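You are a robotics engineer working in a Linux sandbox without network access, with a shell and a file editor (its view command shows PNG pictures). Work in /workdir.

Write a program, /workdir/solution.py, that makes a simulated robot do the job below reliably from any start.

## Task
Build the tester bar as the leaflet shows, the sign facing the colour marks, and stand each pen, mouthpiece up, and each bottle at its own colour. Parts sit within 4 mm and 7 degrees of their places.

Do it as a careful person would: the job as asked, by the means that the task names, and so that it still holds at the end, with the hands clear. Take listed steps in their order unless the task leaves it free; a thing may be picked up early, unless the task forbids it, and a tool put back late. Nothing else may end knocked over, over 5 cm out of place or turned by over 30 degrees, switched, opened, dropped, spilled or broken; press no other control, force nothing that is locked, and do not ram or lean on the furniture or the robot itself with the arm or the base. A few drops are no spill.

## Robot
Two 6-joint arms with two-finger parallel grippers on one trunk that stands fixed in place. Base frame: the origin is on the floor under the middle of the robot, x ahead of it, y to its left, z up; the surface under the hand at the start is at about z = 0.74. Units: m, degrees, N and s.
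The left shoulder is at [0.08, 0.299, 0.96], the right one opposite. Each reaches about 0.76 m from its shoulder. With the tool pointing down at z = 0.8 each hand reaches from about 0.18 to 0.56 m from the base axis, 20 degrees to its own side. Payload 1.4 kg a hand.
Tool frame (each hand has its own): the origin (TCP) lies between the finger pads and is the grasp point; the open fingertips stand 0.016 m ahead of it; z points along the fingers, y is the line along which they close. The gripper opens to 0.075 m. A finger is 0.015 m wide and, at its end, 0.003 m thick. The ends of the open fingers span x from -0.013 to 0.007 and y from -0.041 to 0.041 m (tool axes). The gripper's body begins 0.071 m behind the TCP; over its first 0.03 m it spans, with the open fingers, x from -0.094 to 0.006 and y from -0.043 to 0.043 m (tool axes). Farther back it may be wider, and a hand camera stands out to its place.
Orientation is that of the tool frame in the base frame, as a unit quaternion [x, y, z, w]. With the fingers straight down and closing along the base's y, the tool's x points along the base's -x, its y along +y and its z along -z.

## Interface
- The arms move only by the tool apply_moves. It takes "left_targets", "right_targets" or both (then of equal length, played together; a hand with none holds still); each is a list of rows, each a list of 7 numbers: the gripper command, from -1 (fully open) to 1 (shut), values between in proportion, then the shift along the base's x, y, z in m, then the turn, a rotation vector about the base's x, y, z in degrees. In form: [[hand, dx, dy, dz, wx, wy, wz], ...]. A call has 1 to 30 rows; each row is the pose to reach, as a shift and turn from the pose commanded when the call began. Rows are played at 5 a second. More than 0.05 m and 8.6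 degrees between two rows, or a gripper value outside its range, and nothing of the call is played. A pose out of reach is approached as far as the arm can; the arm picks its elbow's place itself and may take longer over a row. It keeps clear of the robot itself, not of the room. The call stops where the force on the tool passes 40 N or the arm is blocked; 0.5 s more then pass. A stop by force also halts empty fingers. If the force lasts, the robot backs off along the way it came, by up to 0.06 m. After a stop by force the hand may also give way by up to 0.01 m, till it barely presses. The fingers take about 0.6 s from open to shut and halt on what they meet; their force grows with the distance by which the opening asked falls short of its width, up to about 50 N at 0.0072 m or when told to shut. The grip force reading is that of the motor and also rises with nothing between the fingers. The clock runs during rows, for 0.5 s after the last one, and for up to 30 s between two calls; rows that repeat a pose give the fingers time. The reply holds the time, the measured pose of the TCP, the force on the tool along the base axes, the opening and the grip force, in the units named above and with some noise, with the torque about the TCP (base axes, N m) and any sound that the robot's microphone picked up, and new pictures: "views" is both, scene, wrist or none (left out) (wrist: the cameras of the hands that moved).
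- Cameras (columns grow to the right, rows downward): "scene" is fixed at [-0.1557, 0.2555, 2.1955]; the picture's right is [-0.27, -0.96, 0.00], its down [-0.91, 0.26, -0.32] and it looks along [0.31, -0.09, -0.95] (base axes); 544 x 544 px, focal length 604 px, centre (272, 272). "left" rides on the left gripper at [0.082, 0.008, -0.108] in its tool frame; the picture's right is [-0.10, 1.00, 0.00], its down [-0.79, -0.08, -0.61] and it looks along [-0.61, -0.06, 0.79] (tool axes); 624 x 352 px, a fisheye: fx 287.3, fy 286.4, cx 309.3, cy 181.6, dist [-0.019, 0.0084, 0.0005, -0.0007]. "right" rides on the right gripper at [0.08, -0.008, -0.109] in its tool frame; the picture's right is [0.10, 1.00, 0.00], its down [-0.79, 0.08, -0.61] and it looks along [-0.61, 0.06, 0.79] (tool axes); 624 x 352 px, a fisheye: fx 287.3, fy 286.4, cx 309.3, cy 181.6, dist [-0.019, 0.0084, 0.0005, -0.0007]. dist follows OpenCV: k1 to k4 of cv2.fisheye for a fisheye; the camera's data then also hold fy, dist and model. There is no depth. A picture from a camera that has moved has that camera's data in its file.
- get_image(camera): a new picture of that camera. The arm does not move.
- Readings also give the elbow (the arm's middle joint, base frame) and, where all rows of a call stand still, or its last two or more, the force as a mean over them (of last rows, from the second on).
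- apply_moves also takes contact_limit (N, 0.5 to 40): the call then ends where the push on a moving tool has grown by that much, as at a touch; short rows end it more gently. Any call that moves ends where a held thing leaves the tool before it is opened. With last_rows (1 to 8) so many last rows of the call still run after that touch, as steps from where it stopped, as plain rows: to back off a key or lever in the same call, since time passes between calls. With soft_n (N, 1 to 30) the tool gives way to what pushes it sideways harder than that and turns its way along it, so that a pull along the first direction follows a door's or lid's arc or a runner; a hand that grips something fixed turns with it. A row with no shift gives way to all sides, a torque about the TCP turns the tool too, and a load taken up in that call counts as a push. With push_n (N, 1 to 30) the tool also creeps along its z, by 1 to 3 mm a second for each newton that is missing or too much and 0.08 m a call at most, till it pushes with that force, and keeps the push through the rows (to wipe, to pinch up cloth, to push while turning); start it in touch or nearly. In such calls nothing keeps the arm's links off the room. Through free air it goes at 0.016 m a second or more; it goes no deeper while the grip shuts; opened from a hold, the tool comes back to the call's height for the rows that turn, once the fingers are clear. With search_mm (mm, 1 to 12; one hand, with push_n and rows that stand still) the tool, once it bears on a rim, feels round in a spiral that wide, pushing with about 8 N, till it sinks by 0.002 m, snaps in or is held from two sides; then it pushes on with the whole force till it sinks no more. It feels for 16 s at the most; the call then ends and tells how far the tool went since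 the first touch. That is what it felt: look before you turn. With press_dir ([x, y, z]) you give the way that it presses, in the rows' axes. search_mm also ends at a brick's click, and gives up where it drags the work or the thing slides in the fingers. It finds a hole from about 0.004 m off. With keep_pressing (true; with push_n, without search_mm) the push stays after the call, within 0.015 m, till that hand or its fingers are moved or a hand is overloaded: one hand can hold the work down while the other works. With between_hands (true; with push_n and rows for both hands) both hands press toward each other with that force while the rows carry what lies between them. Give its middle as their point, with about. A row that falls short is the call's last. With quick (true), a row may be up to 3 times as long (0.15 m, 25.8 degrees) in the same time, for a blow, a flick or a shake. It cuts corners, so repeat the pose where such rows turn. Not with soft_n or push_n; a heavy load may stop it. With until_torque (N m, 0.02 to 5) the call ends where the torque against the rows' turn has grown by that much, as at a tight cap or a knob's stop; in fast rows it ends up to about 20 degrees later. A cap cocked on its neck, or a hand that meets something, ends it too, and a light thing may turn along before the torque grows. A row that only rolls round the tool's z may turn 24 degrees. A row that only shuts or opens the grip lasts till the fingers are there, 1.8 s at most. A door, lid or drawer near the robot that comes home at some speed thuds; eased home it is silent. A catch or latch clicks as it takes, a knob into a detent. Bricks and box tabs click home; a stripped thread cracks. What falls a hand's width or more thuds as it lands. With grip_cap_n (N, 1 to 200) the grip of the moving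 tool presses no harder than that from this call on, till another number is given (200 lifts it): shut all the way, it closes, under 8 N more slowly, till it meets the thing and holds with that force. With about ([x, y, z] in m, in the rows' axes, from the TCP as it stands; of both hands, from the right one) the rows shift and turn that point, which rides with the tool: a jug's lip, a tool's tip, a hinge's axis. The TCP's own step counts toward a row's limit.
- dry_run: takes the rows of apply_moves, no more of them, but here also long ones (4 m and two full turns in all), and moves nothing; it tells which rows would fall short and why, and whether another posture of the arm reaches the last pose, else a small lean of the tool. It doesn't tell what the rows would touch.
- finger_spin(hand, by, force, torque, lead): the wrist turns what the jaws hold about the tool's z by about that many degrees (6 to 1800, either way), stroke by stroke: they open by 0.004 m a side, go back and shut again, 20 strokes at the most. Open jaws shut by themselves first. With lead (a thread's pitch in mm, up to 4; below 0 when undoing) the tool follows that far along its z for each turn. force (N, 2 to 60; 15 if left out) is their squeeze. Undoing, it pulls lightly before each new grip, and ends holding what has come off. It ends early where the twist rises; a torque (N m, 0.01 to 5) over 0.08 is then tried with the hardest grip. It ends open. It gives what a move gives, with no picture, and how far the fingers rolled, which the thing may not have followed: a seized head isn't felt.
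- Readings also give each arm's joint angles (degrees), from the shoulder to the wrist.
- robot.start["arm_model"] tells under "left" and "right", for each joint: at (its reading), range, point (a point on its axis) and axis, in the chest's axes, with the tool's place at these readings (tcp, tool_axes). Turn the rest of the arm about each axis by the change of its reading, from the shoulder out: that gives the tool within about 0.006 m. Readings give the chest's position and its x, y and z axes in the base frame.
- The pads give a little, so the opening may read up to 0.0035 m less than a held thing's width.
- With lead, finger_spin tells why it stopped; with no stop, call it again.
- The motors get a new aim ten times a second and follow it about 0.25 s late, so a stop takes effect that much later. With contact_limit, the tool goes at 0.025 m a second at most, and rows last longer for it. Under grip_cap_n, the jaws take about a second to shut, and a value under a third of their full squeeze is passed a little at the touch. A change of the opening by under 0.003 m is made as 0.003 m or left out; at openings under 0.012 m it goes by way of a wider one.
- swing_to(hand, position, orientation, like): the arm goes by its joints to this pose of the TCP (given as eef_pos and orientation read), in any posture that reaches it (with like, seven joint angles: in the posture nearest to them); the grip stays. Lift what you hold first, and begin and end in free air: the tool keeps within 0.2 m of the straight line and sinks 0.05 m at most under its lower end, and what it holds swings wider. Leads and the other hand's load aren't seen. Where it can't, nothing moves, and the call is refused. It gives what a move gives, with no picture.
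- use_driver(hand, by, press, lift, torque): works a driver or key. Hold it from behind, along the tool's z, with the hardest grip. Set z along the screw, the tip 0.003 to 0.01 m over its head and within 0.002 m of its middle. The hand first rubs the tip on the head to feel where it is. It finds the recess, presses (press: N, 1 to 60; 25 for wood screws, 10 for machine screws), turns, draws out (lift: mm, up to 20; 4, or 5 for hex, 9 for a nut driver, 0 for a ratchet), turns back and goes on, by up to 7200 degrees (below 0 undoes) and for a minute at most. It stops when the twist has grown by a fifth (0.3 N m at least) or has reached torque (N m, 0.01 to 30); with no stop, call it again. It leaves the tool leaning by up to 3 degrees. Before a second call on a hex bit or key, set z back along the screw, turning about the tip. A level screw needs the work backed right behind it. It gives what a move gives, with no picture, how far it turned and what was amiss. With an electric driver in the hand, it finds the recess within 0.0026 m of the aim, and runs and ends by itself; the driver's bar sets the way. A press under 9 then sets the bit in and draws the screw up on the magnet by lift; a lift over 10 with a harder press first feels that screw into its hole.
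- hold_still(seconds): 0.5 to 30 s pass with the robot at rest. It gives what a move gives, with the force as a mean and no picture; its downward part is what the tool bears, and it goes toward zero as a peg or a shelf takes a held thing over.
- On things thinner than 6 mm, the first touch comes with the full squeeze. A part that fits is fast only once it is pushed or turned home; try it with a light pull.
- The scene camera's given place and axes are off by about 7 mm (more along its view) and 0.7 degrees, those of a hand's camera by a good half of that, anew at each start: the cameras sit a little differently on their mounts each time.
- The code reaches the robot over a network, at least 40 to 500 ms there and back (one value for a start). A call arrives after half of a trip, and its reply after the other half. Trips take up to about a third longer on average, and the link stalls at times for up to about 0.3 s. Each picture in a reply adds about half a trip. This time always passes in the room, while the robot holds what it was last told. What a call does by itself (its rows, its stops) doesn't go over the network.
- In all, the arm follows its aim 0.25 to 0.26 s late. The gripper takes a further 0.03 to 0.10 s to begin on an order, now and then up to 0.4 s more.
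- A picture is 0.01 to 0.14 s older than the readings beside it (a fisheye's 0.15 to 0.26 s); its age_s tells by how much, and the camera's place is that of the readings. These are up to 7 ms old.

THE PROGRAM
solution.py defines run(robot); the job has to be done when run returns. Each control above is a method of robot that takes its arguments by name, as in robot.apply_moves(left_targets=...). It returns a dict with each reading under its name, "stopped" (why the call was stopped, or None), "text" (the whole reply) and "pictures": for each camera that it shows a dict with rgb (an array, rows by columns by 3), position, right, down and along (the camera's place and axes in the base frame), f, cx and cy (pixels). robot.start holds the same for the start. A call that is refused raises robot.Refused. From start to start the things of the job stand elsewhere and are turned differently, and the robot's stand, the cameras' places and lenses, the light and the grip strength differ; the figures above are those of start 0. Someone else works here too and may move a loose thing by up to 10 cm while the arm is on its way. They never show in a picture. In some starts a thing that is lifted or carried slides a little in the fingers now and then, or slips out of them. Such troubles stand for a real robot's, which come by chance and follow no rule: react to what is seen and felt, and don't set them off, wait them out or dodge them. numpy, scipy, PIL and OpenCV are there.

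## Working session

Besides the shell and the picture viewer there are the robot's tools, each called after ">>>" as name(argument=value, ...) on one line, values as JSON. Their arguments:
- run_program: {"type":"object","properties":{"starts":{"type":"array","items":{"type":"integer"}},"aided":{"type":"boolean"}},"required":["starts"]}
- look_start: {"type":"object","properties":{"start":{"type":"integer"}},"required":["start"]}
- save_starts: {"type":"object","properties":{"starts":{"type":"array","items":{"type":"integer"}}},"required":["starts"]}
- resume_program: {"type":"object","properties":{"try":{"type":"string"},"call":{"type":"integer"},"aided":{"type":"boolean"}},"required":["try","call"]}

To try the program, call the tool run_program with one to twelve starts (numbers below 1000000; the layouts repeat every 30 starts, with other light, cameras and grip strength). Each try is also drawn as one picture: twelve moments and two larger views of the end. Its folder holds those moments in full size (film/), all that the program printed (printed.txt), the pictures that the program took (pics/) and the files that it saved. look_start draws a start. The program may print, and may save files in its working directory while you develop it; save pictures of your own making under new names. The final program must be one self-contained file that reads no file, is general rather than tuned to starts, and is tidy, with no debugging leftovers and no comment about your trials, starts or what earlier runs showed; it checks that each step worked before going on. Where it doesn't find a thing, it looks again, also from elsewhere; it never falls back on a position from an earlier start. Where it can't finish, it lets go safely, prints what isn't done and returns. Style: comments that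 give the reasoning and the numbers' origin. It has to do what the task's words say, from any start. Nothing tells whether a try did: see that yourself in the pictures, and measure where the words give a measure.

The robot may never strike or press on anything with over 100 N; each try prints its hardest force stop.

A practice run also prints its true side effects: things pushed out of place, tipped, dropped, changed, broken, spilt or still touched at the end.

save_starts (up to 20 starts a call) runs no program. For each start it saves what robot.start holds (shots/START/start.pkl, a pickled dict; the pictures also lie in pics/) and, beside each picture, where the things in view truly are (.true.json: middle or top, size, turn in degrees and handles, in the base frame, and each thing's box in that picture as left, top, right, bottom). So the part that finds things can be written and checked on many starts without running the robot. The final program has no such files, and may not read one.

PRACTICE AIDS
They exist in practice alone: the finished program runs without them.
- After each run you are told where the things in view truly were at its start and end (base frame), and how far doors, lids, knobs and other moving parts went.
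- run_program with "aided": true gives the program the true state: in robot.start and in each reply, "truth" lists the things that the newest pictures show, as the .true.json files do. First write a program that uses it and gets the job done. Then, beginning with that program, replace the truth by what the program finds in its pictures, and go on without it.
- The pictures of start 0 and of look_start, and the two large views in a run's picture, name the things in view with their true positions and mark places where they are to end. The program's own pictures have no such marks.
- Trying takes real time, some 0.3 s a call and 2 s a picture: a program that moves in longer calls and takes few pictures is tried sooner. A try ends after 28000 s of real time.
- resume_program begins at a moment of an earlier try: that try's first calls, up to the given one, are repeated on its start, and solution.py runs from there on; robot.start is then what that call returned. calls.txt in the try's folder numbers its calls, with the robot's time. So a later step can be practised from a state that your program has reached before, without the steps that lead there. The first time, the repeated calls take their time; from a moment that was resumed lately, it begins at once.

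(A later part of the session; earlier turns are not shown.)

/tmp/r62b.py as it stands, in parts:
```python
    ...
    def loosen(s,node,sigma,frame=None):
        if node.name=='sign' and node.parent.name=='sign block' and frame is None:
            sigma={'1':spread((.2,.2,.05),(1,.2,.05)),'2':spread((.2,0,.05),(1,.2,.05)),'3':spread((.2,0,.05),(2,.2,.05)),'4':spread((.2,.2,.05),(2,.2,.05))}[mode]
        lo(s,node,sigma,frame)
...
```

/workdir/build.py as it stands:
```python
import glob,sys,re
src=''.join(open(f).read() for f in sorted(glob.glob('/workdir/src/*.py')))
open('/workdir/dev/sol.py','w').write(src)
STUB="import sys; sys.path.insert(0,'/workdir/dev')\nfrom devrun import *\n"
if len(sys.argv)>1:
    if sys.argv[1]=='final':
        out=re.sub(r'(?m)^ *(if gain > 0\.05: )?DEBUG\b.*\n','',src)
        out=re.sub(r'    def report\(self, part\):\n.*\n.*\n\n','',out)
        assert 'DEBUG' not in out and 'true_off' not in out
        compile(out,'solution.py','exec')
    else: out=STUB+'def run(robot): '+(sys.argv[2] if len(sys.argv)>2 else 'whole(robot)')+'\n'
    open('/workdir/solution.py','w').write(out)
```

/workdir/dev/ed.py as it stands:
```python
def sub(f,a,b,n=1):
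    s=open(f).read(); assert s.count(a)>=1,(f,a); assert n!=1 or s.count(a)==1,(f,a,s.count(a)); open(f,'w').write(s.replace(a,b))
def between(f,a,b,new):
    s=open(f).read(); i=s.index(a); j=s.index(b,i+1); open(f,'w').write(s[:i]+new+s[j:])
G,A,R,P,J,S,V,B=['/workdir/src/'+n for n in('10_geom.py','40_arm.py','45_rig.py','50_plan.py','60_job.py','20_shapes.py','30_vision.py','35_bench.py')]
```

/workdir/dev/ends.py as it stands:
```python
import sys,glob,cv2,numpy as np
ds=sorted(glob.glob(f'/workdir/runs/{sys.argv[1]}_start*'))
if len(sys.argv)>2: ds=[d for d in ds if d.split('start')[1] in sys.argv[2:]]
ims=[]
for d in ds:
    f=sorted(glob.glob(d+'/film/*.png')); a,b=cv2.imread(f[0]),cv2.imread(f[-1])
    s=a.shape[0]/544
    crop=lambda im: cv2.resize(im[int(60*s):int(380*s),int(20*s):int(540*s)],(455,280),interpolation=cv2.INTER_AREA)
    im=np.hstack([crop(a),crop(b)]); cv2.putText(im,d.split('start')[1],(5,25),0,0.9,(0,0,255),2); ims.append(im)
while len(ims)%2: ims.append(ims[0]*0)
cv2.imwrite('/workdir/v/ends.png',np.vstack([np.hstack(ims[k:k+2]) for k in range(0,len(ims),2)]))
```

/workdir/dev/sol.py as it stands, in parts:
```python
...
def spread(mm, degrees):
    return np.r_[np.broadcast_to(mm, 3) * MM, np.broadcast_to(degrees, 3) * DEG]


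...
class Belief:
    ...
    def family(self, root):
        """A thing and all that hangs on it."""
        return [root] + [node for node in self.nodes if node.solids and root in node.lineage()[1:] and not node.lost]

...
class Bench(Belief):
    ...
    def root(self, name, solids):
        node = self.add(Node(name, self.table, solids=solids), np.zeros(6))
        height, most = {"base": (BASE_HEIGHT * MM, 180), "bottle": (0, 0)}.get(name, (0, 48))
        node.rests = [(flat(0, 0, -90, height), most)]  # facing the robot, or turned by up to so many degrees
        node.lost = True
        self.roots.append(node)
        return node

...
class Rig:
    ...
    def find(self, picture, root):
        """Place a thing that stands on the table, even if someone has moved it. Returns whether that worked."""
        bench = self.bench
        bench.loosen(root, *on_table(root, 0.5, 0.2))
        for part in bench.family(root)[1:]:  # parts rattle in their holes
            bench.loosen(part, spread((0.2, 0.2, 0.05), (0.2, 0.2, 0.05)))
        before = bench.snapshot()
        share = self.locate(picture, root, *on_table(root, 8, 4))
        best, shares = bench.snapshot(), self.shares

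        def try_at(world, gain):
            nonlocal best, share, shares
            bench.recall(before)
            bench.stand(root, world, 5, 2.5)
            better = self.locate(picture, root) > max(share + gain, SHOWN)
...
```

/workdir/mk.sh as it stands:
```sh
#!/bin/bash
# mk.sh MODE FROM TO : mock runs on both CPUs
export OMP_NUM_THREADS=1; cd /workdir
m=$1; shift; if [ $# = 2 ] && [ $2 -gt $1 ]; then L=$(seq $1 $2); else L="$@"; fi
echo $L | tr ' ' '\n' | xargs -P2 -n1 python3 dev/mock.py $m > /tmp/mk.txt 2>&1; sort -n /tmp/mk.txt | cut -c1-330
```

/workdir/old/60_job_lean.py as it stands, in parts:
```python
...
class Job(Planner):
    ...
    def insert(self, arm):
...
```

```bash
cd /workdir && sed -n 300,573p src/60_job.py
```

```text
                options.append((plan.cost + min(self.cost_from(part, place, seat), 50), plan, place))
                if options[-1][0] < 4 + len(options) / 2:  # the longer the search, the less is asked
                    break
        if not options:
            raise Trouble(f"the {label(part)} cannot be taken to a free spot")
        _, plan, place = min(options, key=first)
        self.shunned[part, plan.arm, plan.grasp] += 0.7
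        if not plan.arm.held:
            self.fetch(part, plan)
        self.put(plan.arm, table, inverse(table.world) @ place, [])
        self.look_at(part, plan.arm, self.picture(plan.arm))

    # ------------------------------------------------------------ taking a part

    def fetch(self, part, plan):
        bench, arm, kind = self.bench, plan.arm, kind_of(part)
        standoff, near, entry, held, lifted = kind.pick_poses[plan.grasp, plan.pick]
        _, tip = kind.picks[plan.pick]
        arm.grip = kind.opening
        self.approach(arm, part, [standoff, near])
        stood = part.world
        if joint_room(arm.solve(stood @ np.array([entry, held, lifted]))).min() < 0:
            raise Trouble(f"the {label(part)} needs another grasp")
        arm.settle(stood @ entry, tolerance=2 * MM)
        if tip:  # the far finger draws the sign's top along
            arm.grip = 0.016
            with contextlib.suppress(Trouble):  # the robot stops if the sign, cocked between the fingers, comes free
                arm.line(stood @ held, 0.2)
            arm.settle(stood @ held, tolerance=4 * MM)
        arm.grip = 0
        arm.send([arm.aim], rest=3)
        DEBUG("width", arm.width)
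        if abs(arm.width + 0.8 * MM - kind.width) > 2.2 * MM:
            arm.set_grip(kind.opening)
            arm.line(stood @ standoff)
            if part.parent is bench.table:
                self.look_at(part, arm, self.picture(arm))
            else:
                self.check(part)
            raise Trouble(f"the fingers missed the {label(part)}")
        # The pads centre the part and turn it into their plane; within that plane it stays as it stood.
        off = inverse(arm.tool) @ stood @ held
        local = shift(off[0, 3], 0, off[2, 3]) @ turn("y", rotation_vector(off)[1] / DEG) @ inverse(kind.grasps[plan.grasp])
        arm.held, arm.plan, self.source = part, plan, (part.parent, part.local)
        bench.hang(part, arm.joints, arm.tool @ local, np.zeros(6))
        bench.loosen(part, SLIDING if tip else GRIPPED, arm.tool)
        arm.line(shift(*(stood @ (lifted - held))[:3, 3]) @ arm.tool, 0.3)
        self.lift_clear(arm)

    def lift_clear(self, arm):
        """Raise a held part straight out of the tester bar, if it is in it or close over it."""
        base, part, kind = self.bench.base, arm.held, kind_of(arm.held)
        # It is taken both as last seen and as first gripped, so that no misread picture leaves it caught in a hole.
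        feet = apply(inverse(base.world), [T[:3, 3] for T in (part.world, arm.tool @ inverse(kind.grasps[arm.plan.grasp]))])
        if np.all(np.abs(feet[:, :2]) < (0.135, 0.065), axis=1).any():
            rise = self.seat(part)[2, 3] + kind.gates[0] + 0.025 - feet[:, 2].min()
            if rise > 3 * MM:
                arm.line(shift(z=rise) @ arm.tool, 0.3)

    # ------------------------------------------------------------ putting it in its place

    def report(self, part):
        off = inverse(self.bench.base.world @ self.seat(part)) @ part.world
        return (off[:3, 3] / MM).round(1), (off[:2, 2] / DEG).round(1), round(yaw_of(off), 1), self.true_off(part)

    def post_watcher(self, arm, target, toward, busy):
        """Bring the other hand's camera to where it sees a point. Returns that arm, or None if it cannot."""
        watcher = self.other(arm)
        for q in itertools.islice(self.viewpoints(watcher, target, 0.22, toward, busy), 0, 0 if watcher.held else 6):
            spare, way = self.route(watcher, q)
            if spare > -0.2 * ROOMY:
                with contextlib.suppress(Trouble):
                    watcher.follow(way)
                    return watcher
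        if min(self.gap(arm, q, watcher.joints.angles) for q in busy) < ROOMY:
            self.park(watcher)
        return None

    def put(self, arm, root, place, gates):
        """Bring the held part to a place in a thing's frame and let it go there. Returns the arm that watched."""
        part, kind = arm.held, kind_of(arm.held)
        plan = self.choose(part, root.world @ place)
        if not plan.arm:
            raise Trouble(f"the {label(part)}'s place is out of reach")
        spin = turn("z", kind.puts[plan.put])
        seating = Seating(self, arm, root, place @ spin)
        planned = seating.goal()
        self.travel(arm, arm.solve(seating.tool(max(gates, default=0) + HOVER_UP) @ shift(z=-HOVER_BACK)))
        if len(gates):
            seating.watcher = self.post_watcher(arm, seating.goal(gates[0] + 0.01)[:3, 3], yaw_of(root.world) + kind.sides,
                                                arm.solve(kind.put_poses(planned, plan.grasp)[0]))
        seating.observe()
        if np.any(np.greater(apart(planned, seating.goal()), (0.02, 8))):
            raise Trouble(f"the {root.name} has moved")
        seating.lower(gates)
        # Once let go, a part settles most of the way into its place.
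        height, arm.held = abs(seating.misses()[:, 2].mean()), None
        part.fallen = root is self.bench.table and is_fallen(part, root.world @ place)
        settled = blend(root.world @ place, part.world @ inverse(spin), 0.3)
        self.bench.hang(part, root, settled, spread((1, 1, max(height / MM, 1)), 1.5))
        arm.set_grip(kind.opening)
        arm.line(arm.tool @ shift(z=-0.05))
        return seating.watcher

    def mount(self, part):
        """Bring a part to its seat, and see that it sits there."""
        base = self.bench.base
        plan = self.choose(part, base.world @ self.seat(part))
        DEBUG("plan", label(part), plan.cost, plan.arm and plan.arm.side, plan[2:])
        if not plan.arm and part.fallen:
            return self.set_aside(part, base.world[None])
        if not plan.arm:
            self.arranged = None
            if part.name == "bottle":  # from another spot, another grasp may suit both it and its seat
                return self.set_aside(part, base.world[None])
            raise Trouble(f"the {label(part)} is out of reach")
        self.shunned[part, plan.arm, plan.grasp] += 0.7  # another try then takes another grasp
        if not plan.arm.held:
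            self.fetch(part, plan)
        watcher = self.put(plan.arm, base, self.seat(part), kind_of(part).gates)
        self.check(part, [eye for eye in (watcher, plan.arm) if eye])

    def sits(self, part):
        """Whether a part is in its seat, to within some three quarters of the 4 mm and 7 degrees allowed."""
        off = inverse(self.bench.base.world @ self.seat(part)) @ part.world
        return np.abs(apply(off, part.centre) - part.centre).max() < 3.2 * MM and tilt_of(off) < 6

    def views(self, part, eyes):
        """Pictures of a part: from where some hands are, and then from each of its good sides."""
        yield from map(self.picture, eyes)
        target = apply(part.world, part.centre + (0, 0, 0.4 * np.ptp(part.corners[:, 2])))
        for side in kind_of(part).sides:
            toward = yaw_of(part.parent.world) + side
            arm = min(self.arms, key=lambda arm: abs(wrap(heading(arm.side, target) - toward)) / 200
                      + np.linalg.norm(target - shoulder(arm.side)) + bool(arm.held))
            if self.face(arm, target, 0.22, toward):
                yield self.picture(arm)

    def check(self, part, eyes=()):
        """Make sure that a part is on its stand or, if it is on the base, that it sits in its seat and so is done."""
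        bench, seen = self.bench, 0
        self.done.discard(part)
        for picture in self.views(part, eyes):
            if self.find(picture, part.parent) and not self.edge_on(picture, part):
                share = self.locate(picture, part, ASTRAY, None, CLEAR_GAIN)
                DEBUG("placed", round(share, 2), self.report(part))
                # The edges of yellow on wood are faint, so the colours may make up for some of them.
                shown = share >= SHOWN or share >= SHOWN - 0.15 and part.colour == "yellow" and self.borne_out(picture, part)
                seen += shown
                if shown and part.parent is bench.base and self.sits(part):
                    return self.done.add(part)
                if seen == 2:
                    break
        if not seen:
            bench.lose(part)
        if not seen or part.parent is bench.base:
            raise Trouble(f"the {label(part)} does not sit in its place")

    # ------------------------------------------------------------ the whole

    def inspect(self):
        """Look the finished bar over, as later steps may have disturbed earlier ones."""
        base, shown = self.bench.base, collections.Counter()
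        for arm, aside in zip(self.arms, (-25, 25)):
            self.look_at(base, arm, aside=wrap(yaw_of(base.world) + 90 + aside - heading(arm.side, base.world[:3, 3])))
            for part in self.parts:
                shown[part] = np.fmax(shown[part], self.shares[part])
            DEBUG("inspect", [round(self.shares[part], 2) for part in self.parts])
        for part in self.parts:
            if shown[part] < SHOWN or not self.sits(part):
                self.check(part)
        self.inspected = True

    def step(self, parts):
        """Do the next thing that is needed for the first of these parts."""
        bench, base = self.bench, self.bench.base
        if any(root.lost for root in bench.roots):
            self.hunt()
        elif not bench.pens[0].colour:
            self.read_colours()
        elif not parts:
            self.inspect()
        elif self.arranged is None:
            for arm in self.arms:
                if arm.held:
                    self.park(arm)
            self.arrange(parts)
        elif np.any(np.greater(apart(self.arranged, base.world), (0.02, 8))) and self.rehearse(parts, base.world) == np.inf:
            self.arranged = base.world  # should sliding it back fail, the parts in reach can still be done
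            self.arrange(parts)
        else:
            self.mount(parts[0])

    def recover(self):
        """After a trouble, see what the hands still hold, and take them clear of the things."""
        self.call("hold_still", seconds=0.5)
        for arm in self.arms:
            if arm.bereft:
                self.trace(arm)
            elif arm.held:
                self.lift_clear(arm)
            elif any(hull.distance(apply(view, arm.tool[:3, 3])) < 0.04 for _, _, view, hull in self.obstacles()):
                if arm.grip < arm.width:
                    arm.set_grip(min(arm.width + 0.012, FULL_OPENING))
                arm.line(arm.tool @ shift(z=-0.06))  # any other way might take along what is between the fingers

    def trace(self, arm):
        """Look for a part that has slipped out of the fingers close over its stand or its seat; else it is lost."""
        bench, part, arm.held = self.bench, arm.held, None
        print(f"the {label(part)} has slipped out of the fingers")
        over = [(root, root.world @ place) for root, place in (self.source, (bench.base, self.seat(part)))
                if root is not bench.table and np.linalg.norm((root.world @ place - part.world)[:2, 3]) < 0.03]
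        if over:
            bench.hang(part, *over[-1], ASTRAY)
            part.fallen = False
        else:
            bench.lose(part)
        arm.line(arm.tool @ shift(z=-0.03))
        arm.set_grip(FULL_OPENING / 2)
        if over:
            self.check(part)

    def work(self):
        """Take steps until all is done and inspected, or until one part has used up its tries."""
        tries = collections.Counter()
        while not self.inspected:
            parts = [part for part in self.parts if part not in self.done]
            tries[len(parts)] += 3 if any(root.lost for root in self.bench.roots) else 1  # a hunt is many looks in itself
            if tries[len(parts)] > 14:
                return
            try:
                self.step(parts)
            except Trouble as trouble:
                print(trouble)
                with contextlib.suppress(Trouble):
                    self.recover()

    def set_down(self, arm):
        """Lower what a hand holds to a free spot of the table, and let it go there."""
        part = arm.held
        for spot in self.free_spots(part, self.bench.base.world[None], apply(flat(*shoulder(arm.side)[:2], 0), (0.3, 0, 0))[:2]):
            T = flat(*spot, heading(arm.side, spot) - yaw_of(arm.tool) + 180) @ pose(arm.tool[:3, :3])
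            T[2, 3] = TABLE_Z + 2 * MM - apply(T, arm.load)[:, 2].min()
            over = arm.solve(shift(z=0.02) @ T)
            if strain(arm.solve(T)) < np.inf and self.clearance(arm, over, 0, self.obstacles(), arm.load) > 0.01:
                self.travel(arm, arm.solve(shift(z=0.06) @ T))
                with contextlib.suppress(Trouble):  # the part may meet the table early
                    arm.settle(T)
                arm.held = None
                self.bench.lose(part)
                arm.set_grip(FULL_OPENING)
                return arm.line(shift(z=0.1) @ arm.tool)

    def finish(self):
        """Leave the hands empty and clear, and tell what is not done."""
        for arm in self.arms:
            with contextlib.suppress(Trouble):
                if arm.held:
                    self.set_down(arm)
            with contextlib.suppress(Trouble):
                self.park(arm, 88)
        undone = [label(part) for part in self.parts if part not in self.done]
        print("not done: " + ", ".join(undone) if undone else "all parts are in their places" if self.inspected
              else "all parts were put in their places, but the last look at them failed")


def run(robot):
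    job = Job(robot)
    try:
        with contextlib.suppress(Trouble):  # what the first look misses is hunted for later
            job.survey()
        job.work()
    finally:
        job.finish()
```

```bash
cd /workdir && python3 - <<'E'
import sys; sys.path.insert(0,'dev')
from ed import *
sub(R,'''        for part in bench.family(root)[1:]:  # parts rattle in their holes
            bench.loosen(part, spread((0.2, 0.2, 0.05), (0.2, 0.2, 0.05)))
''','''        for part in bench.family(root)[1:]:  # parts rattle in their holes, and the sign may flop over in its block's slot
            bench.loosen(part, spread((0.2, 0.2, 0.05), (1 if root.name == "sign block" else 0.2, 0.2, 0.05)))
''')
E
python3 build.py final && python3 dev/unused.py; cat src/50_plan.py; time ./mk.sh m 2 27 28 21 12 13
```

```text
unused run [2297]
local unused try_at 1433 ['shares']
[]


# ---------------------------------------------------------------- ways to handle each kind of part

# Heights from the base's top, as the cameras see them. Parts come to rest on its rims 1 mm above that.
SLOT_FLOOR, PEN_FLOOR, BOTTLE_FLOOR, RIM = -13.5, -5.0, -9.5, 1.0
SHELF_LEVEL, FORK = SLOT_FLOOR + PANEL_BODY, PANEL_TOP - PANEL_BODY
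HOVER_UP, HOVER_BACK = 0.012, 0.022  # a carried part stops this far over its first gate, and drawn back along the fingers


class Kind:
    """How a kind of part is gripped and brought to its seat. Lengths are given in mm.

    Gates are the heights over the seat at which the part has to enter something; ends are its
    points that do so; sides are the headings, in the seat's frame, along which it is best watched."""

    def __init__(self, width, opening, grasps, gates, sides, lift=None, ends=((0, 0, 0),),
                 spins=(0,), seat_spins=(0,), tips=(0,)):
        self.width, self.opening, self.sides = width * MM, opening * MM, np.array(sides)
        self.gates, self.ends = np.array(gates) * MM, np.array(ends) * MM
        self.grasps = [hand(np.array(point) * MM, yaw, pitch) @ shift(z=0 if lift else -FINGERTIP)
                       for _, point, yaw, pitch in grasps]
        self.picks, self.puts = list(itertools.product(spins, tips)), seat_spins
        self.pick_costs = np.array([[grasp[0] + tip / 6 for _, tip in self.picks] for grasp in grasps])
        self.put_costs = np.array([(min(abs(spin), 180 - spin) / 20) ** 2 for spin in self.puts])
        self.pick_poses = np.array([[self.pick_way(grasp, *pick, lift) for pick in self.picks] for grasp in self.grasps])
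        self.homes = np.array([[[turn("z", spin) @ grasp @ shift(z=-back) for back in (HOVER_BACK, 0, 0, 0.05)]
                                for spin in self.puts] for grasp in self.grasps])

    @staticmethod
    def pick_way(grasp, spin, tip, lift):
        """Tool poses in the part's frame: standing off, near the part, at it, holding it, having drawn it out.

        A sign beyond the upright hand's reach is tipped toward the robot, about its block's front edge.
        Only the far finger has to get behind it, so the hand stays up to 9 mm short."""
        edge = shift(0, -25 * MM, -6 * MM)
        tipped = edge @ turn("x", tip) @ inverse(edge)
        entry = pose((tipped @ grasp)[:3, :3], grasp[:3, 3] - min(tip, 9) * MM * tipped[:3, 1])
        drawn = tipped @ shift(z=lift * MM) @ grasp if lift else entry @ shift(z=-0.04)
        return turn("z", spin) @ np.array([entry @ shift(z=-0.08), entry @ shift(z=-0.03), entry, tipped @ grasp, drawn])

    def put_poses(self, seat, grasp=slice(None)):
        """Tool poses for each spin at a seat: hovering, at the first gate, home, withdrawn."""
        heights = self.gates[0] + HOVER_UP, self.gates[0], 0, 0
        return np.array([shift(z=height) for height in heights]) @ seat @ self.homes[grasp]


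LONG = [(-SLOT_X, 0, 0), (SLOT_X, 0, 0)]
ROUND = dict(sides=(120, 150, 60, 30), seat_spins=(0, -10, 10, -22, 22))
SEATS = {"side panel": dict(gates=[RIM - SLOT_FLOOR], sides=(0, 180), ends=[(0, -30, 0), (0, 30, 0)]),
         "shelf": dict(gates=[TAB_TOP - PANEL_BODY], sides=(90, -90), ends=LONG, seat_spins=(0, 180)),
         "sign": dict(gates=[FORK + NOTCH, FORK, NOTCH], sides=(90, -90), ends=LONG),
         "pen": dict(gates=[SHELF_LEVEL + 6 - PEN_FLOOR, RIM - PEN_FLOOR], **ROUND),
         "bottle": dict(gates=[RIM - BOTTLE_FLOOR], **ROUND)}

# A grasp is its cost, the TCP in the part's frame, and the hand's heading and pitch there. The heights
# keep the fingertips clear of the base (panel), the table (shelf), the shelf (pen) and the bottle's shoulder.
# A bottle is taken by its cap, as the fingers' wide roots then pass over the pen behind it. Pitched
# farther along the shelf or the sign, the gripper's body or the camera would come down on it. The lifts
# exceed the stands' holes by 20 mm, as a stretched arm falls short; a tipped block clings to the sign for 20 mm more.
KINDS = {
    "side panel": Kind(6, 26, [((pitch / 45) ** 2, (0, -4, 46), yaw, pitch) for yaw in (90, -90) for pitch in (0, 15, 30, 45)],
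                       lift=35, **SEATS["side panel"]),
    "shelf": Kind(42, 62, [((pitch / 35) ** 2, (0, 0, 6.5), 0, pitch) for pitch in (0, 15, 30, -12, -24)],
                  lift=30, spins=(0, 180), **SEATS["shelf"]),
    "sign": Kind(4, 44, [((pitch / 35) ** 2, (0, 0, 78), yaw, pitch) for yaw in (0, 180) for pitch in (-22, -11, 0, 15, 30, 38)],
                 lift=55, tips=range(0, 31, 3), **SEATS["sign"]),
    "pen": Kind(14, 32, [(((pitch - 30) / 22) ** 2, (0, 0, 95), 90, pitch) for pitch in range(25, 66, 5)],
                lift=45, spins=range(0, 360, 12), **SEATS["pen"]),
    "bottle": Kind(14.6, 30, [(((pitch - 40) / 20) ** 2, (0, -max(pitch - 26, 0) / 6, 62.5), 90, pitch)
                              for pitch in (32, 40, 48, -20)],
                   lift=30, spins=range(0, 360, 12), **SEATS["bottle"]),
}

# A fallen part is taken with the fingertips, whose place is given here, just over the table. The hand leans toward
# the part's foot by the 33 degrees that its body allows, so that it is short of level once the part is upright.
# The other slants only serve to lay the part down again where it can be taken that way.
SLANTS = ([(0, 1, 57), (0.5, 1, 65), (1, 1, 75)] + [(2, 1, pitch) for pitch in (90, 105, 120, 135)]
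          + [(2, -1, -pitch) for pitch in (45, 60, 75, 90, 105, 120)])
FALLEN_KINDS = {
    "side panel": Kind(60, 75, [(cost, (0, 0, 40), yaw + 90 * side, pitch) for cost, side, pitch in SLANTS
                                for yaw in (90, -90) if 60 <= abs(pitch) <= 120], **SEATS["side panel"]),
    "shelf": Kind(42, 62, [((pitch / 35) ** 2, (0, 0, 1 + abs(pitch) / 20), 0, pitch) for pitch in (0, 15, 30, -15)],
                  spins=(0, 180), **SEATS["shelf"]),
    "pen": Kind(14, 32, [(cost, (0, 3.5, 88), 90 * side, pitch) for cost, side, pitch in SLANTS], **SEATS["pen"]),
    "bottle": Kind(14.6, 30, [(cost, (0, 5, 51), 90 * side, pitch) for cost, side, pitch in SLANTS], **SEATS["bottle"]),
}


def kind_of(part):
    return (FALLEN_KINDS if part.fallen else KINDS)[part.name]


Plan = collections.namedtuple("Plan", "cost arm grasp pick put")
NO_PLAN = Plan(np.inf, None, 0, 0, 0)

# The base is too wide for the fingers. They go 5 mm into two bottle holes, or into one and before the front edge.
# Each grip is the opening before and the width after shutting, the tool's pose, and a cost.
BASE_GRIPS = [(np.array(widths) * MM, hand(np.array([x, y, -5]) * MM, yaw + flip, pitch) @ shift(z=-FINGERTIP),
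               cost + (pitch - 15) ** 2 / 900)
              for xs, y, yaw, widths, cost in (((-40, 0, 40), BOTTLE_ROW, 90, (75, 60), 0),
                                               ((-80, -40, 0, 40, 80), -52, 0, (36, 18), 0.5))
              for x in xs for flip in (0, 180) for pitch in (0, 18, 36)]


class Planner(Rig):
    """Chooses the arm and the grasp for each part, and where the base is to lie for all of them."""

    def __init__(self, robot):
        super().__init__(robot)
        self.shunned = collections.Counter()  # extra cost of the grasps that went wrong

    def seat(self, part):
        """The part's place in the base's frame, as the leaflet shows it."""
        if part.name == "side panel":
            place = (SLOT_X * (2 * self.bench.panels.index(part) - 1), SLOT_Y, SLOT_FLOOR)
        elif part.name == "shelf":
            place = (0, SLOT_Y + TAB_Y, SHELF_LEVEL)
        elif part.name == "sign":
            place = (0, SLOT_Y + FORK_Y, SHELF_LEVEL - NOTCH)
        else:
            row = (PEN_ROW, PEN_FLOOR) if part.name == "pen" else (BOTTLE_ROW, BOTTLE_FLOOR)
            place = (PITCH * (list(COLOURS).index(part.colour) - 2), *row)
        return shift(*np.array(place) * MM)

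    def penalty(self, arm, postures, opening, obstacles):
        """Cost of passing near things; some grasps are meant to come within 4 mm of the table."""
        least = min(self.clearance(arm, q, opening, obstacles, floor=TABLE_Z - 0.01) for q in postures)
        return np.inf if least < 2.5 * MM else max(0, 1 - least / (14 * MM)) ** 2 * 5

    def picks(self, part):
        """Postures and costs of taking a part, by arm, grasp and pick. A part in hand keeps its grasp."""
        kind = kind_of(part)
        postures = np.array([arm.solve(part.world @ kind.pick_poses) for arm in self.arms])
        costs = strain(postures).max(-1) + kind.pick_costs
        for k, arm in enumerate(self.arms):
            costs[k] += np.array([self.shunned[part, arm, grasp] for grasp in range(len(kind.grasps))])[:, None]
            if arm.held is part:
                costs[:], costs[k, arm.plan.grasp, 0] = np.inf, 0
                break
            if arm.held:
                costs[k] = np.inf
        return postures, costs

    def choose(self, part, seat=None):
        """The cheapest way to take a part and, given a seat, to bring it there. Room is only checked for the favourites."""
        kind = kind_of(part)
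        obstacles = self.obstacles([part] + [part.parent] * (part.parent is not self.bench.base))
        pick_postures, pick_costs = self.picks(part)
        put_postures = np.array([arm.solve(kind.put_poses(part.world if seat is None else seat)) for arm in self.arms])
        put_costs = strain(put_postures).max(-1) + kind.put_costs
        if seat is not None and tilt_of(seat) > 45:  # a part that is laid down cannot be spun about its length
            put_costs[..., 1:] = np.inf
        postures, costs, checked = (pick_postures, put_postures), (pick_costs, put_costs), set()
        if any(arm.held is part for arm in self.arms):
            checked.update((0, *index) for index in np.ndindex(pick_costs.shape))
        if seat is None:
            put_costs[:] = 0
            checked.update((1, *index) for index in np.ndindex(put_costs.shape))
        while True:
            total = pick_costs.min(-1) + put_costs.min(-1)
            k, grasp = np.unravel_index(total.argmin(), total.shape)
            if total[k, grasp] == np.inf:
                return NO_PLAN
            best = [(stage, k, grasp, costs[stage][k, grasp].argmin()) for stage in (0, 1)]
            if checked.issuperset(best):
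                return Plan(total[k, grasp], self.arms[k], grasp, best[0][3], best[1][3])
            stage, *index = next(option for option in best if option not in checked)
            costs[stage][tuple(index)] += self.penalty(self.arms[k], postures[stage][tuple(index)], kind.opening, obstacles)
            checked.add((stage, *index))

    def rehearse(self, parts, base_pose, skip=()):
        """Cost of bringing these parts to the base if it lay there, and some bottles stood elsewhere."""
        base = self.bench.base
        kept = [(node, (node.parent, node.local, node.lost)) for node in [base, *parts, *skip]]
        base.local, total = inverse(base.parent.world) @ base_pose, 0.0
        for bottle in skip:
            bottle.lost = True
        for part in parts:
            if part not in skip and not part.lost and not part.fallen and total < np.inf:
                total += self.choose(part, base_pose @ self.seat(part)).cost
                part.parent, part.local = base, self.seat(part)
        for node, state in kept:
            node.parent, node.local, node.lost = state
        return total

    def outline(self, root):
        """Points round a thing's shadow on the table."""
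        corners = np.vstack([apply(body.world, body.corners)[:, :2] for body in self.bench.family(root)])
        corners = corners[ConvexHull(corners).vertices]
        return np.vstack([np.linspace(a, b, int(np.linalg.norm(b - a) / 0.01) + 1, endpoint=False)
                          for a, b in zip(corners, np.roll(corners, -1, 0))])

    @staticmethod
    def base_gaps(poses, points):
        """Distances of points on the table from the base's outline, for each of its poses."""
        local = (points - poses[:, None, :2, 3]) @ poses[:, :2, :2]
        beyond = np.abs(local) - (0.13, 0.06)
        return np.linalg.norm(np.maximum(beyond, 0), axis=-1) + np.minimum(beyond.max(-1), 0)

    def plan_slide(self, parts):
        """The poses through which to slide the base to a good place, and the bottles that are in its way."""
        bench, now = self.bench, self.bench.base.world
        axes = [c + 0.015 * np.arange(min((low - c) // 0.015, 0), max((high - c) // 0.015, 0) + 1)
                for c, low, high in zip(now[:2, 3], (0.27, -0.08), (0.54, 0.36))] + [yaw_of(now) + np.arange(0, 360, 7.5)]
        poses = np.array([flat(*place, now[2, 3]) for place in itertools.product(*axes)])
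        start = np.abs(poses - now).sum((1, 2)).argmin()
        standing = [root for root in bench.standing() if root is not bench.base]
        bottles = [root for root in standing if root.name == "bottle" and not root.fallen]
        points = np.vstack([self.outline(root) for root in standing if root not in bottles])
        # A bottle that only the steep grasp can take has to be stood elsewhere first, wherever the base goes.
        awkward = [bottle for bottle in bottles if self.choose(bottle).cost > 9]
        bottles = [bottle for bottle in bottles if bottle not in awkward]
        gap = np.concatenate([self.base_gaps(some, points).min(1) for some in np.array_split(poses, 60)])
        bottle_gaps = self.base_gaps(poses, np.reshape([bottle.world[:2, 3] for bottle in bottles], (-1, 2))) - BOTTLE_RADIUS * MM
        # The dragged base strays by about a centimetre. Its middle has to stay well on the table.
        inside = bench.over_table(poses[:, :2, 3])
        free = (gap > min(6 * MM, gap[start] - MM)) & (inside > min(0.05, inside[start] - MM))
        toll = 1 + 12 * np.maximum(1 - gap / 0.02, 0) ** 2 + 2 * (bottle_gaps < 0.02).sum(1)
        grid = np.arange(len(poses)).reshape([len(axis) for axis in axes])
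        links = []
        for step in itertools.product((-1, 0, 1), repeat=3):
            inner = tuple(slice(max(k, 0), n + min(k, 0)) for k, n in zip(step[:2], grid.shape))
            a, b = grid[inner].ravel(), np.roll(grid, step, (0, 1, 2))[inner].ravel()
            links.append(np.c_[a, b, np.linalg.norm(step) * (toll[a] + toll[b]) / 2][free[a] & free[b] & (a != b)])
        a, b, length = np.vstack(links).T
        lengths, before = dijkstra(coo_matrix((length, (a.astype(int), b.astype(int))), (len(poses),) * 2),
                                   indices=start, return_predecessors=True)
        # Where it is to stay, all of its holes have to be over the table, and the marks toward the robot.
        holes = poses @ np.array([[x, y, 0, 1] for x in (-0.11, 0.11) for y in (-0.03, 0.04)]).T
        goals = np.flatnonzero((lengths < np.inf) & (poses[:, 0, 1] > 0) & (poses[:, 0, 3] < 0.5)
                               & (bench.over_table(holes[:, :2].transpose(0, 2, 1)).min(1) > 0))
        costs = 0.06 * lengths[goals] + 1.5 * (bottle_gaps[goals] < 0.035).sum(1) + 3 * np.maximum(1 - gap[goals] / 0.03, 0)
        for part in [part for part in parts if part not in awkward and not part.lost and not part.fallen]:
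            kind, seats = kind_of(part), poses[goals] @ self.seat(part)
            cheapest = np.full(len(goals), np.inf)
            for arm, picks in zip(self.arms, self.picks(part)[1].min(-1)):
                for grasp in np.flatnonzero(picks < picks.min() + 2):
                    q = arm.solve(kind.put_poses(seats[:, None, None], grasp)[:, :, ::2])
                    cheapest = np.minimum(cheapest, picks[grasp] + (strain(q).max(-1) + kind.put_costs).min(1))
            goals, costs = goals[cheapest < np.inf], (costs + cheapest)[cheapest < np.inf]
        # So far only reach was weighed; the best of these places are rehearsed with all that stands around.
        tried, options = [], []
        for goal in goals[np.argsort(costs)]:
            if len(options) == 3 or len(tried) == 40:
                break
            if any(np.all(np.less(apart(poses[goal], other), (0.025, 10))) for other in tried):
                continue
            tried.append(poses[goal])
            way = [goal]
            while way[0] != start:
                way.insert(0, before[way[0]])
            blocking = awkward + [bottle for bottle, gaps in zip(bottles, bottle_gaps[way].T)
                                  if len(way) > 1 and (gaps.min() < min(0.016, gaps[0] - MM) or gaps[-1] < 0.025)]
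            cost = self.rehearse(parts, poses[goal], blocking) + 0.06 * lengths[goal] + 2.5 * len(blocking)
            if cost < np.inf:
                options.append((cost, poses[way], blocking))
        if not options:
            raise Trouble("there is no place for the base from which all parts can be reached")
        return min(options, key=first)[1:]

    def plan_stroke(self, way):
        """The grip that takes the base farthest along its way: the arm, the widths, the grip, the poses."""
        # What stands on the base rides along, so it only counts at the first pose.
        at_first, later = self.obstacles([self.bench.base]), self.obstacles(self.bench.family(self.bench.base))
        options = []
        for arm, (widths, grip, cost) in itertools.product([arm for arm in self.arms if not arm.held], BASE_GRIPS):
            q = arm.solve(np.r_[[way[0] @ shift(z=0.045) @ grip], way @ grip])
            good = np.cumprod((joint_room(q) > 6) & (np.abs(q[:, 4] - 90) < 40)).sum()
            if good > 2:
                options.append((good - 2 * cost - 2 * strain(q[:good]).mean(), good, arm, widths, grip, q))
        best = (-np.inf,)
        for merit, good, arm, widths, grip, q in sorted(options, key=lambda option: -option[0]):
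            if merit > best[0]:
                clear = next((k for k in range(good)
                              if self.clearance(arm, q[k], widths[0], at_first if k < 2 else later) < 6 * MM), good)
                if clear > 2 and merit - good + clear > best[0]:
                    best = (merit - good + clear, arm, widths, grip, way[:clear - 1])
        if len(best) == 1:
            raise Trouble("no hand can get a hold of the base")
        return best[1:]
2 ok 63s st1 c7 moved panel block [ 0.07 -0.05]  
12 ok 43s st1 c3  
13 ok 70s st1 c3 moved sign block [ 0.01 -0.06]   blind bottle pen
21 ok 99s st1 c6  
27 ok 54s st1 c3 moved pen block [0.02 0.04]  
28 ok 61s st1 c2 moved shelf rest [-0.02  0.03]  
real	3m52.006s
user	6m28.771s
sys	0m2.292s
```

```bash
cd /workdir && cp solution.py sol_034_clean.py && python3 build.py dev && cat solution.py
```

```text
import sys; sys.path.insert(0,'/workdir/dev')
from devrun import *
def run(robot): whole(robot)
```

>>> run_program(starts=[62,57,58,51,42,43], aided=true)

```text
start 62: the program ran to its end; ended at 1263 s after 635 calls; force stops 0; side effects: none; picture: runs/035_start62/film.png
truly, at the start (base frame, m): tester bar base middle [0.528, 0.186, 0.751], turned -177.0 degrees; side panel middle [0.514, 0.457, 0.79], turned -72.0 degrees; side panel middle [0.532, 0.4, 0.79], turned -72.0 degrees; pen shelf middle [0.383, 0.502, 0.757], turned -87.0 degrees; sign middle [0.66, 0.551, 0.79], turned -96.0 degrees; brown tester pen middle [0.628, -0.098, 0.81], turned 71.0 degrees; tobacco tester bottle middle [0.317, -0.106, 0.771], turned 59.0 degrees; green tester pen middle [0.672, 0.03, 0.81], turned 71.0 degrees; menthol tester bottle middle [0.464, 0.069, 0.771], turned 5.0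 degrees; yellow tester pen middle [0.613, -0.14, 0.81], turned 71.0 degrees; vanilla tester bottle middle [0.489, 0.006, 0.771], turned -2.0 degrees; red tester pen middle [0.657, -0.013, 0.81], turned 71.0 degrees; cherry tester bottle middle [0.409, -0.178, 0.771], turned -52.0 degrees; blue tester pen middle [0.643, -0.055, 0.81], turned 71.0 degrees; blueberry tester bottle middle [0.398, -0.021, 0.771], turned -29.0 degrees; panel block middle [0.523, 0.428, 0.749], turned -72.0 degrees
truly, at the end (base frame, m): tester bar base middle [0.353, 0.236, 0.751], turned -46.0 degrees; side panel middle [0.291, 0.332, 0.791], turned -46.0 degrees; side panel middle [0.447, 0.171, 0.791], turned -46.0 degrees; pen shelf middle [0.36, 0.243, 0.812], turned 134.0 degrees; sign middle [0.384, 0.267, 0.845], turned -46.0 degrees; brown tester pen middle [0.305, 0.301, 0.819], turned 145.0 degrees; tobacco tester bottle middle [0.274, 0.27, 0.782], turned 172.0 degrees; green tester pen middle [0.332, 0.272, 0.819], turned 134.0 degrees; menthol tester bottle middle [0.302, 0.242, 0.782], turned 11.0 degrees; yellow tester pen middle [0.36, 0.242, 0.82], turned 99.0 degrees; vanilla tester bottle middle [0.329, 0.213, 0.782], turned 78.0 degrees; red tester pen middle [0.388, 0.213, 0.819], turned 122.0 degrees; cherry tester bottle middle [0.358, 0.185, 0.782], turned -31.0 degrees; blue tester pen middle [0.415, 0.185, 0.819], turned 135.0 degrees; blueberry tester bottle middle [0.386, 0.156, 0.782], turned -21.0 degrees; shelf rest middle [0.383, 0.502, 0.747], turned -87.0 degrees

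start 57: the program ran to its end; ended at 1561 s after 767 calls; force stops 0; side effects: none; picture: runs/035_start57/film.png
truly, at the start (base frame, m): tester bar base middle [0.52, 0.153, 0.751], turned 175.0 degrees; side panel middle [0.507, 0.475, 0.79], turned -95.0 degrees; side panel middle [0.501, 0.415, 0.79], turned -95.0 degrees; pen shelf middle [0.374, 0.424, 0.757], turned -88.0 degrees; sign middle [0.654, 0.466, 0.79], turned -74.0 degrees; brown tester pen middle [0.601, -0.164, 0.81], turned 98.0 degrees; tobacco tester bottle middle [0.427, -0.181, 0.771], turned -66.0 degrees; green tester pen middle [0.582, -0.03, 0.81], turned 98.0 degrees; menthol tester bottle middle [0.362, 0.018, 0.771], turned -77.0 degrees; yellow tester pen middle [0.608, -0.208, 0.81], turned 98.0 degrees; vanilla tester bottle middle [0.478, -0.031, 0.771], turned 48.0 degrees; red tester pen middle [0.589, -0.075, 0.81], turned 98.0 degrees; cherry tester bottle middle [0.412, -0.028, 0.771], turned -166.0 degrees; blue tester pen middle [0.595, -0.119, 0.81], turned 98.0 degrees; blueberry tester bottle middle [0.409, -0.13, 0.771], turned -147.0 degrees; shelf rest middle [0.374, 0.424, 0.747], turned -88.0 degrees
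truly, at the end (base frame, m): tester bar base middle [0.43, 0.17, 0.751], turned -39.0 degrees; side panel middle [0.357, 0.257, 0.791], turned -39.0 degrees; side panel middle [0.531, 0.117, 0.791], turned -39.0 degrees; pen shelf middle [0.437, 0.178, 0.812], turned 141.0 degrees; sign middle [0.458, 0.204, 0.845], turned -39.0 degrees; brown tester pen middle [0.375, 0.228, 0.819], turned 143.0 degrees; tobacco tester bottle middle [0.348, 0.195, 0.782], turned -26.0 degrees; green tester pen middle [0.405, 0.202, 0.819], turned 153.0 degrees; menthol tester bottle middle [0.379, 0.171, 0.782], turned -73.0 degrees; yellow tester pen middle [0.436, 0.178, 0.819], turned 141.0 degrees; vanilla tester bottle middle [0.41, 0.146, 0.782], turned 64.0 degrees; red tester pen middle [0.468, 0.152, 0.819], turned 152.0 degrees; cherry tester bottle middle [0.441, 0.121, 0.782], turned -150.0 degrees; blue tester pen middle [0.499, 0.128, 0.819], turned 163.0 degrees; blueberry tester bottle middle [0.473, 0.095, 0.782], turned -119.0 degrees; shelf rest middle [0.374, 0.424, 0.747], turned -88.0 degrees

start 58: the program ran to its end; ended at 1044 s after 540 calls; force stops 0; side effects: none; picture: runs/035_start58/film.png
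truly, at the start (base frame, m): tester bar base middle [0.36, 0.051, 0.751], turned -130.0 degrees; side panel middle [0.382, 0.36, 0.79], turned -92.0 degrees; side panel middle [0.38, 0.3, 0.79], turned -92.0 degrees; pen shelf middle [0.282, 0.363, 0.757], turned -80.0 degrees; sign middle [0.487, 0.375, 0.79], turned -89.0 degrees; brown tester pen middle [0.513, -0.299, 0.81], turned 70.0 degrees; tobacco tester bottle middle [0.308, -0.364, 0.771], turned -169.0 degrees; green tester pen middle [0.559, -0.172, 0.81], turned 70.0 degrees; menthol tester bottle middle [0.397, -0.119, 0.771], turned 7.0 degrees; yellow tester pen middle [0.497, -0.341, 0.81], turned 70.0 degrees; vanilla tester bottle middle [0.354, -0.166, 0.771], turned -89.0 degrees; red tester pen middle [0.543, -0.214, 0.81], turned 70.0 degrees; cherry tester bottle middle [0.213, -0.254, 0.771], turned -169.0 degrees; blue tester pen middle [0.528, -0.257, 0.81], turned 70.0 degrees; blueberry tester bottle middle [0.279, -0.125, 0.771], turned -117.0 degrees; shelf rest middle [0.282, 0.363, 0.747], turned -80.0 degrees
truly, at the end (base frame, m): tester bar base middle [0.362, 0.077, 0.751], turned -41.0 degrees; side panel middle [0.293, 0.167, 0.791], turned -41.0 degrees; side panel middle [0.461, 0.02, 0.791], turned -41.0 degrees; pen shelf middle [0.369, 0.084, 0.812], turned 139.0 degrees; sign middle [0.391, 0.11, 0.845], turned -41.0 degrees; brown tester pen middle [0.309, 0.136, 0.819], turned 150.0 degrees; tobacco tester bottle middle [0.281, 0.105, 0.782], turned -73.0 degrees; green tester pen middle [0.339, 0.11, 0.819], turned 150.0 degrees; menthol tester bottle middle [0.311, 0.078, 0.782], turned 32.0 degrees; yellow tester pen middle [0.369, 0.085, 0.819], turned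 127.0 degrees; vanilla tester bottle middle [0.341, 0.052, 0.782], turned -76.0 degrees; red tester pen middle [0.399, 0.058, 0.82], turned 151.0 degrees; cherry tester bottle middle [0.371, 0.026, 0.782], turned -156.0 degrees; blue tester pen middle [0.429, 0.031, 0.819], turned 151.0 degrees; blueberry tester bottle middle [0.401, 0.0, 0.782], turned -140.0 degrees; shelf rest middle [0.282, 0.363, 0.747], turned -80.0 degrees

start 51: the program ran to its end; ended at 1307 s after 540 calls; force stops 0; side effects: none; picture: runs/035_start51/film.png
truly, at the start (base frame, m): tester bar base middle [0.499, 0.22, 0.751], turned -135.0 degrees; side panel middle [0.514, 0.471, 0.79], turned -94.0 degrees; side panel middle [0.51, 0.411, 0.79], turned -94.0 degrees; pen shelf middle [0.374, 0.536, 0.757], turned -78.0 degrees; sign middle [0.64, 0.539, 0.79], turned -94.0 degrees; brown tester pen middle [0.639, -0.124, 0.81], turned 78.0 degrees; tobacco tester bottle middle [0.519, -0.118, 0.771], turned -64.0 degrees; green tester pen middle [0.668, 0.008, 0.81], turned 78.0 degrees; menthol tester bottle middle [0.404, 0.037, 0.771], turned 56.0 degrees; yellow tester pen middle [0.63, -0.168, 0.81], turned 78.0 degrees; vanilla tester bottle middle [0.485, 0.047, 0.771], turned 16.0 degrees; red tester pen middle [0.658, -0.036, 0.81], turned 78.0 degrees; cherry tester bottle middle [0.407, -0.144, 0.771], turned -145.0 degrees; blue tester pen middle [0.649, -0.08, 0.81], turned 78.0 degrees; blueberry tester bottle middle [0.445, -0.03, 0.771], turned -3.0 degrees; panel block middle [0.512, 0.441, 0.749], turned -94.0 degrees
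truly, at the end (base frame, m): tester bar base middle [0.408, 0.224, 0.751], turned -92.0 degrees; side panel middle [0.435, 0.335, 0.791], turned -92.0 degrees; side panel middle [0.426, 0.112, 0.791], turned -92.0 degrees; pen shelf middle [0.418, 0.223, 0.812], turned 88.0 degrees; sign middle [0.452, 0.222, 0.845], turned -92.0 degrees; brown tester pen middle [0.421, 0.304, 0.819], turned 103.0 degrees; tobacco tester bottle middle [0.379, 0.305, 0.782], turned -19.0 degrees; green tester pen middle [0.42, 0.264, 0.819], turned 100.0 degrees; menthol tester bottle middle [0.377, 0.266, 0.782], turned 90.0 degrees; yellow tester pen middle [0.418, 0.223, 0.819], turned 74.0 degrees; vanilla tester bottle middle [0.376, 0.226, 0.782], turned 2.0 degrees; red tester pen middle [0.417, 0.184, 0.82], turned 100.0 degrees; cherry tester bottle middle [0.375, 0.185, 0.782], turned -98.0 degrees; blue tester pen middle [0.416, 0.143, 0.819], turned 113.0 degrees; blueberry tester bottle middle [0.373, 0.146, 0.782], turned 31.0 degrees; shelf rest middle [0.374, 0.536, 0.747], turned -78.0 degrees

start 42: the program ran to its end; ended at 1270 s after 685 calls; force stops 0; side effects: none; picture: runs/035_start42/film.png
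truly, at the start (base frame, m): tester bar base middle [0.524, 0.019, 0.751], turned -4.0 degrees; side panel middle [0.509, 0.373, 0.79], turned -108.0 degrees; side panel middle [0.49, 0.316, 0.79], turned -108.0 degrees; pen shelf middle [0.39, 0.383, 0.757], turned -87.0 degrees; sign middle [0.64, 0.234, 0.79], turned -91.0 degrees; brown tester pen middle [0.637, -0.284, 0.81], turned 100.0 degrees; tobacco tester bottle middle [0.522, -0.314, 0.771], turned 14.0 degrees; green tester pen middle [0.614, -0.151, 0.81], turned 100.0 degrees; menthol tester bottle middle [0.445, -0.114, 0.771], turned 122.0 degrees; yellow tester pen middle [0.645, -0.328, 0.81], turned 100.0 degrees; vanilla tester bottle middle [0.396, -0.089, 0.771], turned -102.0 degrees; red tester pen middle [0.622, -0.195, 0.81], turned 100.0 degrees; cherry tester bottle middle [0.44, -0.352, 0.771], turned -53.0 degrees; blue tester pen middle [0.629, -0.239, 0.81], turned 100.0 degrees; blueberry tester bottle middle [0.44, -0.174, 0.771], turned -55.0 degrees; shelf rest middle [0.39, 0.383, 0.747], turned -87.0 degrees
truly, at the end (base frame, m): tester bar base middle [0.406, 0.094, 0.751], turned -41.0 degrees; side panel middle [0.336, 0.184, 0.791], turned -41.0 degrees; side panel middle [0.505, 0.037, 0.791], turned -41.0 degrees; pen shelf middle [0.413, 0.102, 0.812], turned 139.0 degrees; sign middle [0.434, 0.127, 0.845], turned -41.0 degrees; brown tester pen middle [0.352, 0.153, 0.819], turned 141.0 degrees; tobacco tester bottle middle [0.325, 0.122, 0.782], turned 64.0 degrees; green tester pen middle [0.383, 0.127, 0.819], turned 151.0 degrees; menthol tester bottle middle [0.356, 0.095, 0.782], turned 144.0 degrees; yellow tester pen middle [0.413, 0.102, 0.819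], turned 151.0 degrees; vanilla tester bottle middle [0.385, 0.07, 0.782], turned -89.0 degrees; red tester pen middle [0.443, 0.075, 0.819], turned 151.0 degrees; cherry tester bottle middle [0.416, 0.044, 0.782], turned 8.0 degrees; blue tester pen middle [0.474, 0.049, 0.819], turned 151.0 degrees; blueberry tester bottle middle [0.446, 0.018, 0.782], turned -29.0 degrees; shelf rest middle [0.39, 0.383, 0.747], turned -87.0 degrees

start 43: the program ran to its end; ended at 1066 s after 539 calls; force stops 0; side effects: none; picture: runs/035_start43/film.png
truly, at the start (base frame, m): tester bar base middle [0.501, 0.227, 0.751], turned -23.0 degrees; side panel middle [0.475, 0.479, 0.79], turned -106.0 degrees; side panel middle [0.459, 0.421, 0.79], turned -106.0 degrees; pen shelf middle [0.339, 0.543, 0.757], turned -108.0 degrees; sign middle [0.613, 0.519, 0.79], turned -89.0 degrees; brown tester pen middle [0.551, -0.052, 0.81], turned 110.0 degrees; tobacco tester bottle middle [0.504, -0.265, 0.771], turned -82.0 degrees; green tester pen middle [0.504, 0.075, 0.81], turned 110.0 degrees; menthol tester bottle middle [0.332, -0.053, 0.771], turned 85.0 degrees; yellow tester pen middle [0.567, -0.094, 0.81], turned 110.0 degrees; vanilla tester bottle middle [0.388, 0.021, 0.771], turned 14.0 degrees; red tester pen middle [0.52, 0.033, 0.81], turned 110.0 degrees; cherry tester bottle middle [0.327, -0.146, 0.771], turned 88.0 degrees; blue tester pen middle [0.535, -0.01, 0.81], turned 110.0 degrees; blueberry tester bottle middle [0.397, -0.075, 0.771], turned 76.0 degrees; panel block middle [0.467, 0.45, 0.749], turned -106.0 degrees
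truly, at the end (base frame, m): tester bar base middle [0.34, 0.201, 0.751], turned -28.0 degrees; side panel middle [0.252, 0.274, 0.791], turned -28.0 degrees; side panel middle [0.449, 0.167, 0.791], turned -28.0 degrees; pen shelf middle [0.345, 0.21, 0.812], turned 152.0 degrees; sign middle [0.362, 0.239, 0.845], turned -28.0 degrees; brown tester pen middle [0.275, 0.247, 0.819], turned 163.0 degrees; tobacco tester bottle middle [0.255, 0.212, 0.782], turned -11.0 degrees; green tester pen middle [0.309, 0.229, 0.819], turned 163.0 degrees; menthol tester bottle middle [0.29, 0.192, 0.782], turned 87.0 degrees; yellow tester pen middle [0.345, 0.211, 0.819], turned 151.0 degrees; vanilla tester bottle middle [0.325, 0.173, 0.782], turned 28.0 degrees; red tester pen middle [0.38, 0.19, 0.819], turned 163.0 degrees; cherry tester bottle middle [0.36, 0.154, 0.782], turned 89.0 degrees; blue tester pen middle [0.415, 0.172, 0.819], turned 164.0 degrees; blueberry tester bottle middle [0.395, 0.134, 0.782], turned 102.0 degrees; shelf rest middle [0.339, 0.543, 0.747], turned -108.0 degrees
```

```bash
cd /workdir; cat ev.sh; ./ev.sh 035; for s in 62 57 58 51 42 43; do echo "== $s"; grep -v '^ ' runs/035_start$s/printed.txt | head -20; done; python3 dev/ends.py 035
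```

```text
#!/bin/bash
# troubles of a batch
for d in runs/$1_start*; do echo "== $d $(grep -c . $d/out.txt) $(grep -E '^DONE|^wall' $d/out.txt | tr '\n' ' ') $(grep '== CK' $d/out.txt | tail -1)"; awk '/^ \[pic|^== CK/{n=$2; if($1=="==")n=$3} /^(the |a |no |not |there |something|Traceback|   STOP|   SHORT)/{print "   " n ": " substr($0,1,150)}' $d/out.txt; done
== runs/035_start42 489 DONE 14 True wall 2349  == CK 685 end cpu 342
   15: the base has moved
== runs/035_start43 409 DONE 14 True wall 1943  == CK 539 end cpu 244
== runs/035_start51 415 DONE 14 True wall 2316  == CK 540 end cpu 304
   10: the base has moved
   130: something holds the left hand back
== runs/035_start57 549 DONE 14 True wall 2818  == CK 767 end cpu 309
   20: the base has moved
   41: the panel block has moved
== runs/035_start58 423 DONE 14 True wall 2049  == CK 540 end cpu 293
== runs/035_start62 457 DONE 14 True wall 2387  == CK 635 end cpu 325
   15: the base has moved
   39: the panel block has moved
   149: the sign needs another grasp
== 62
== 57
== 58
== 51
== 42
== 43
```

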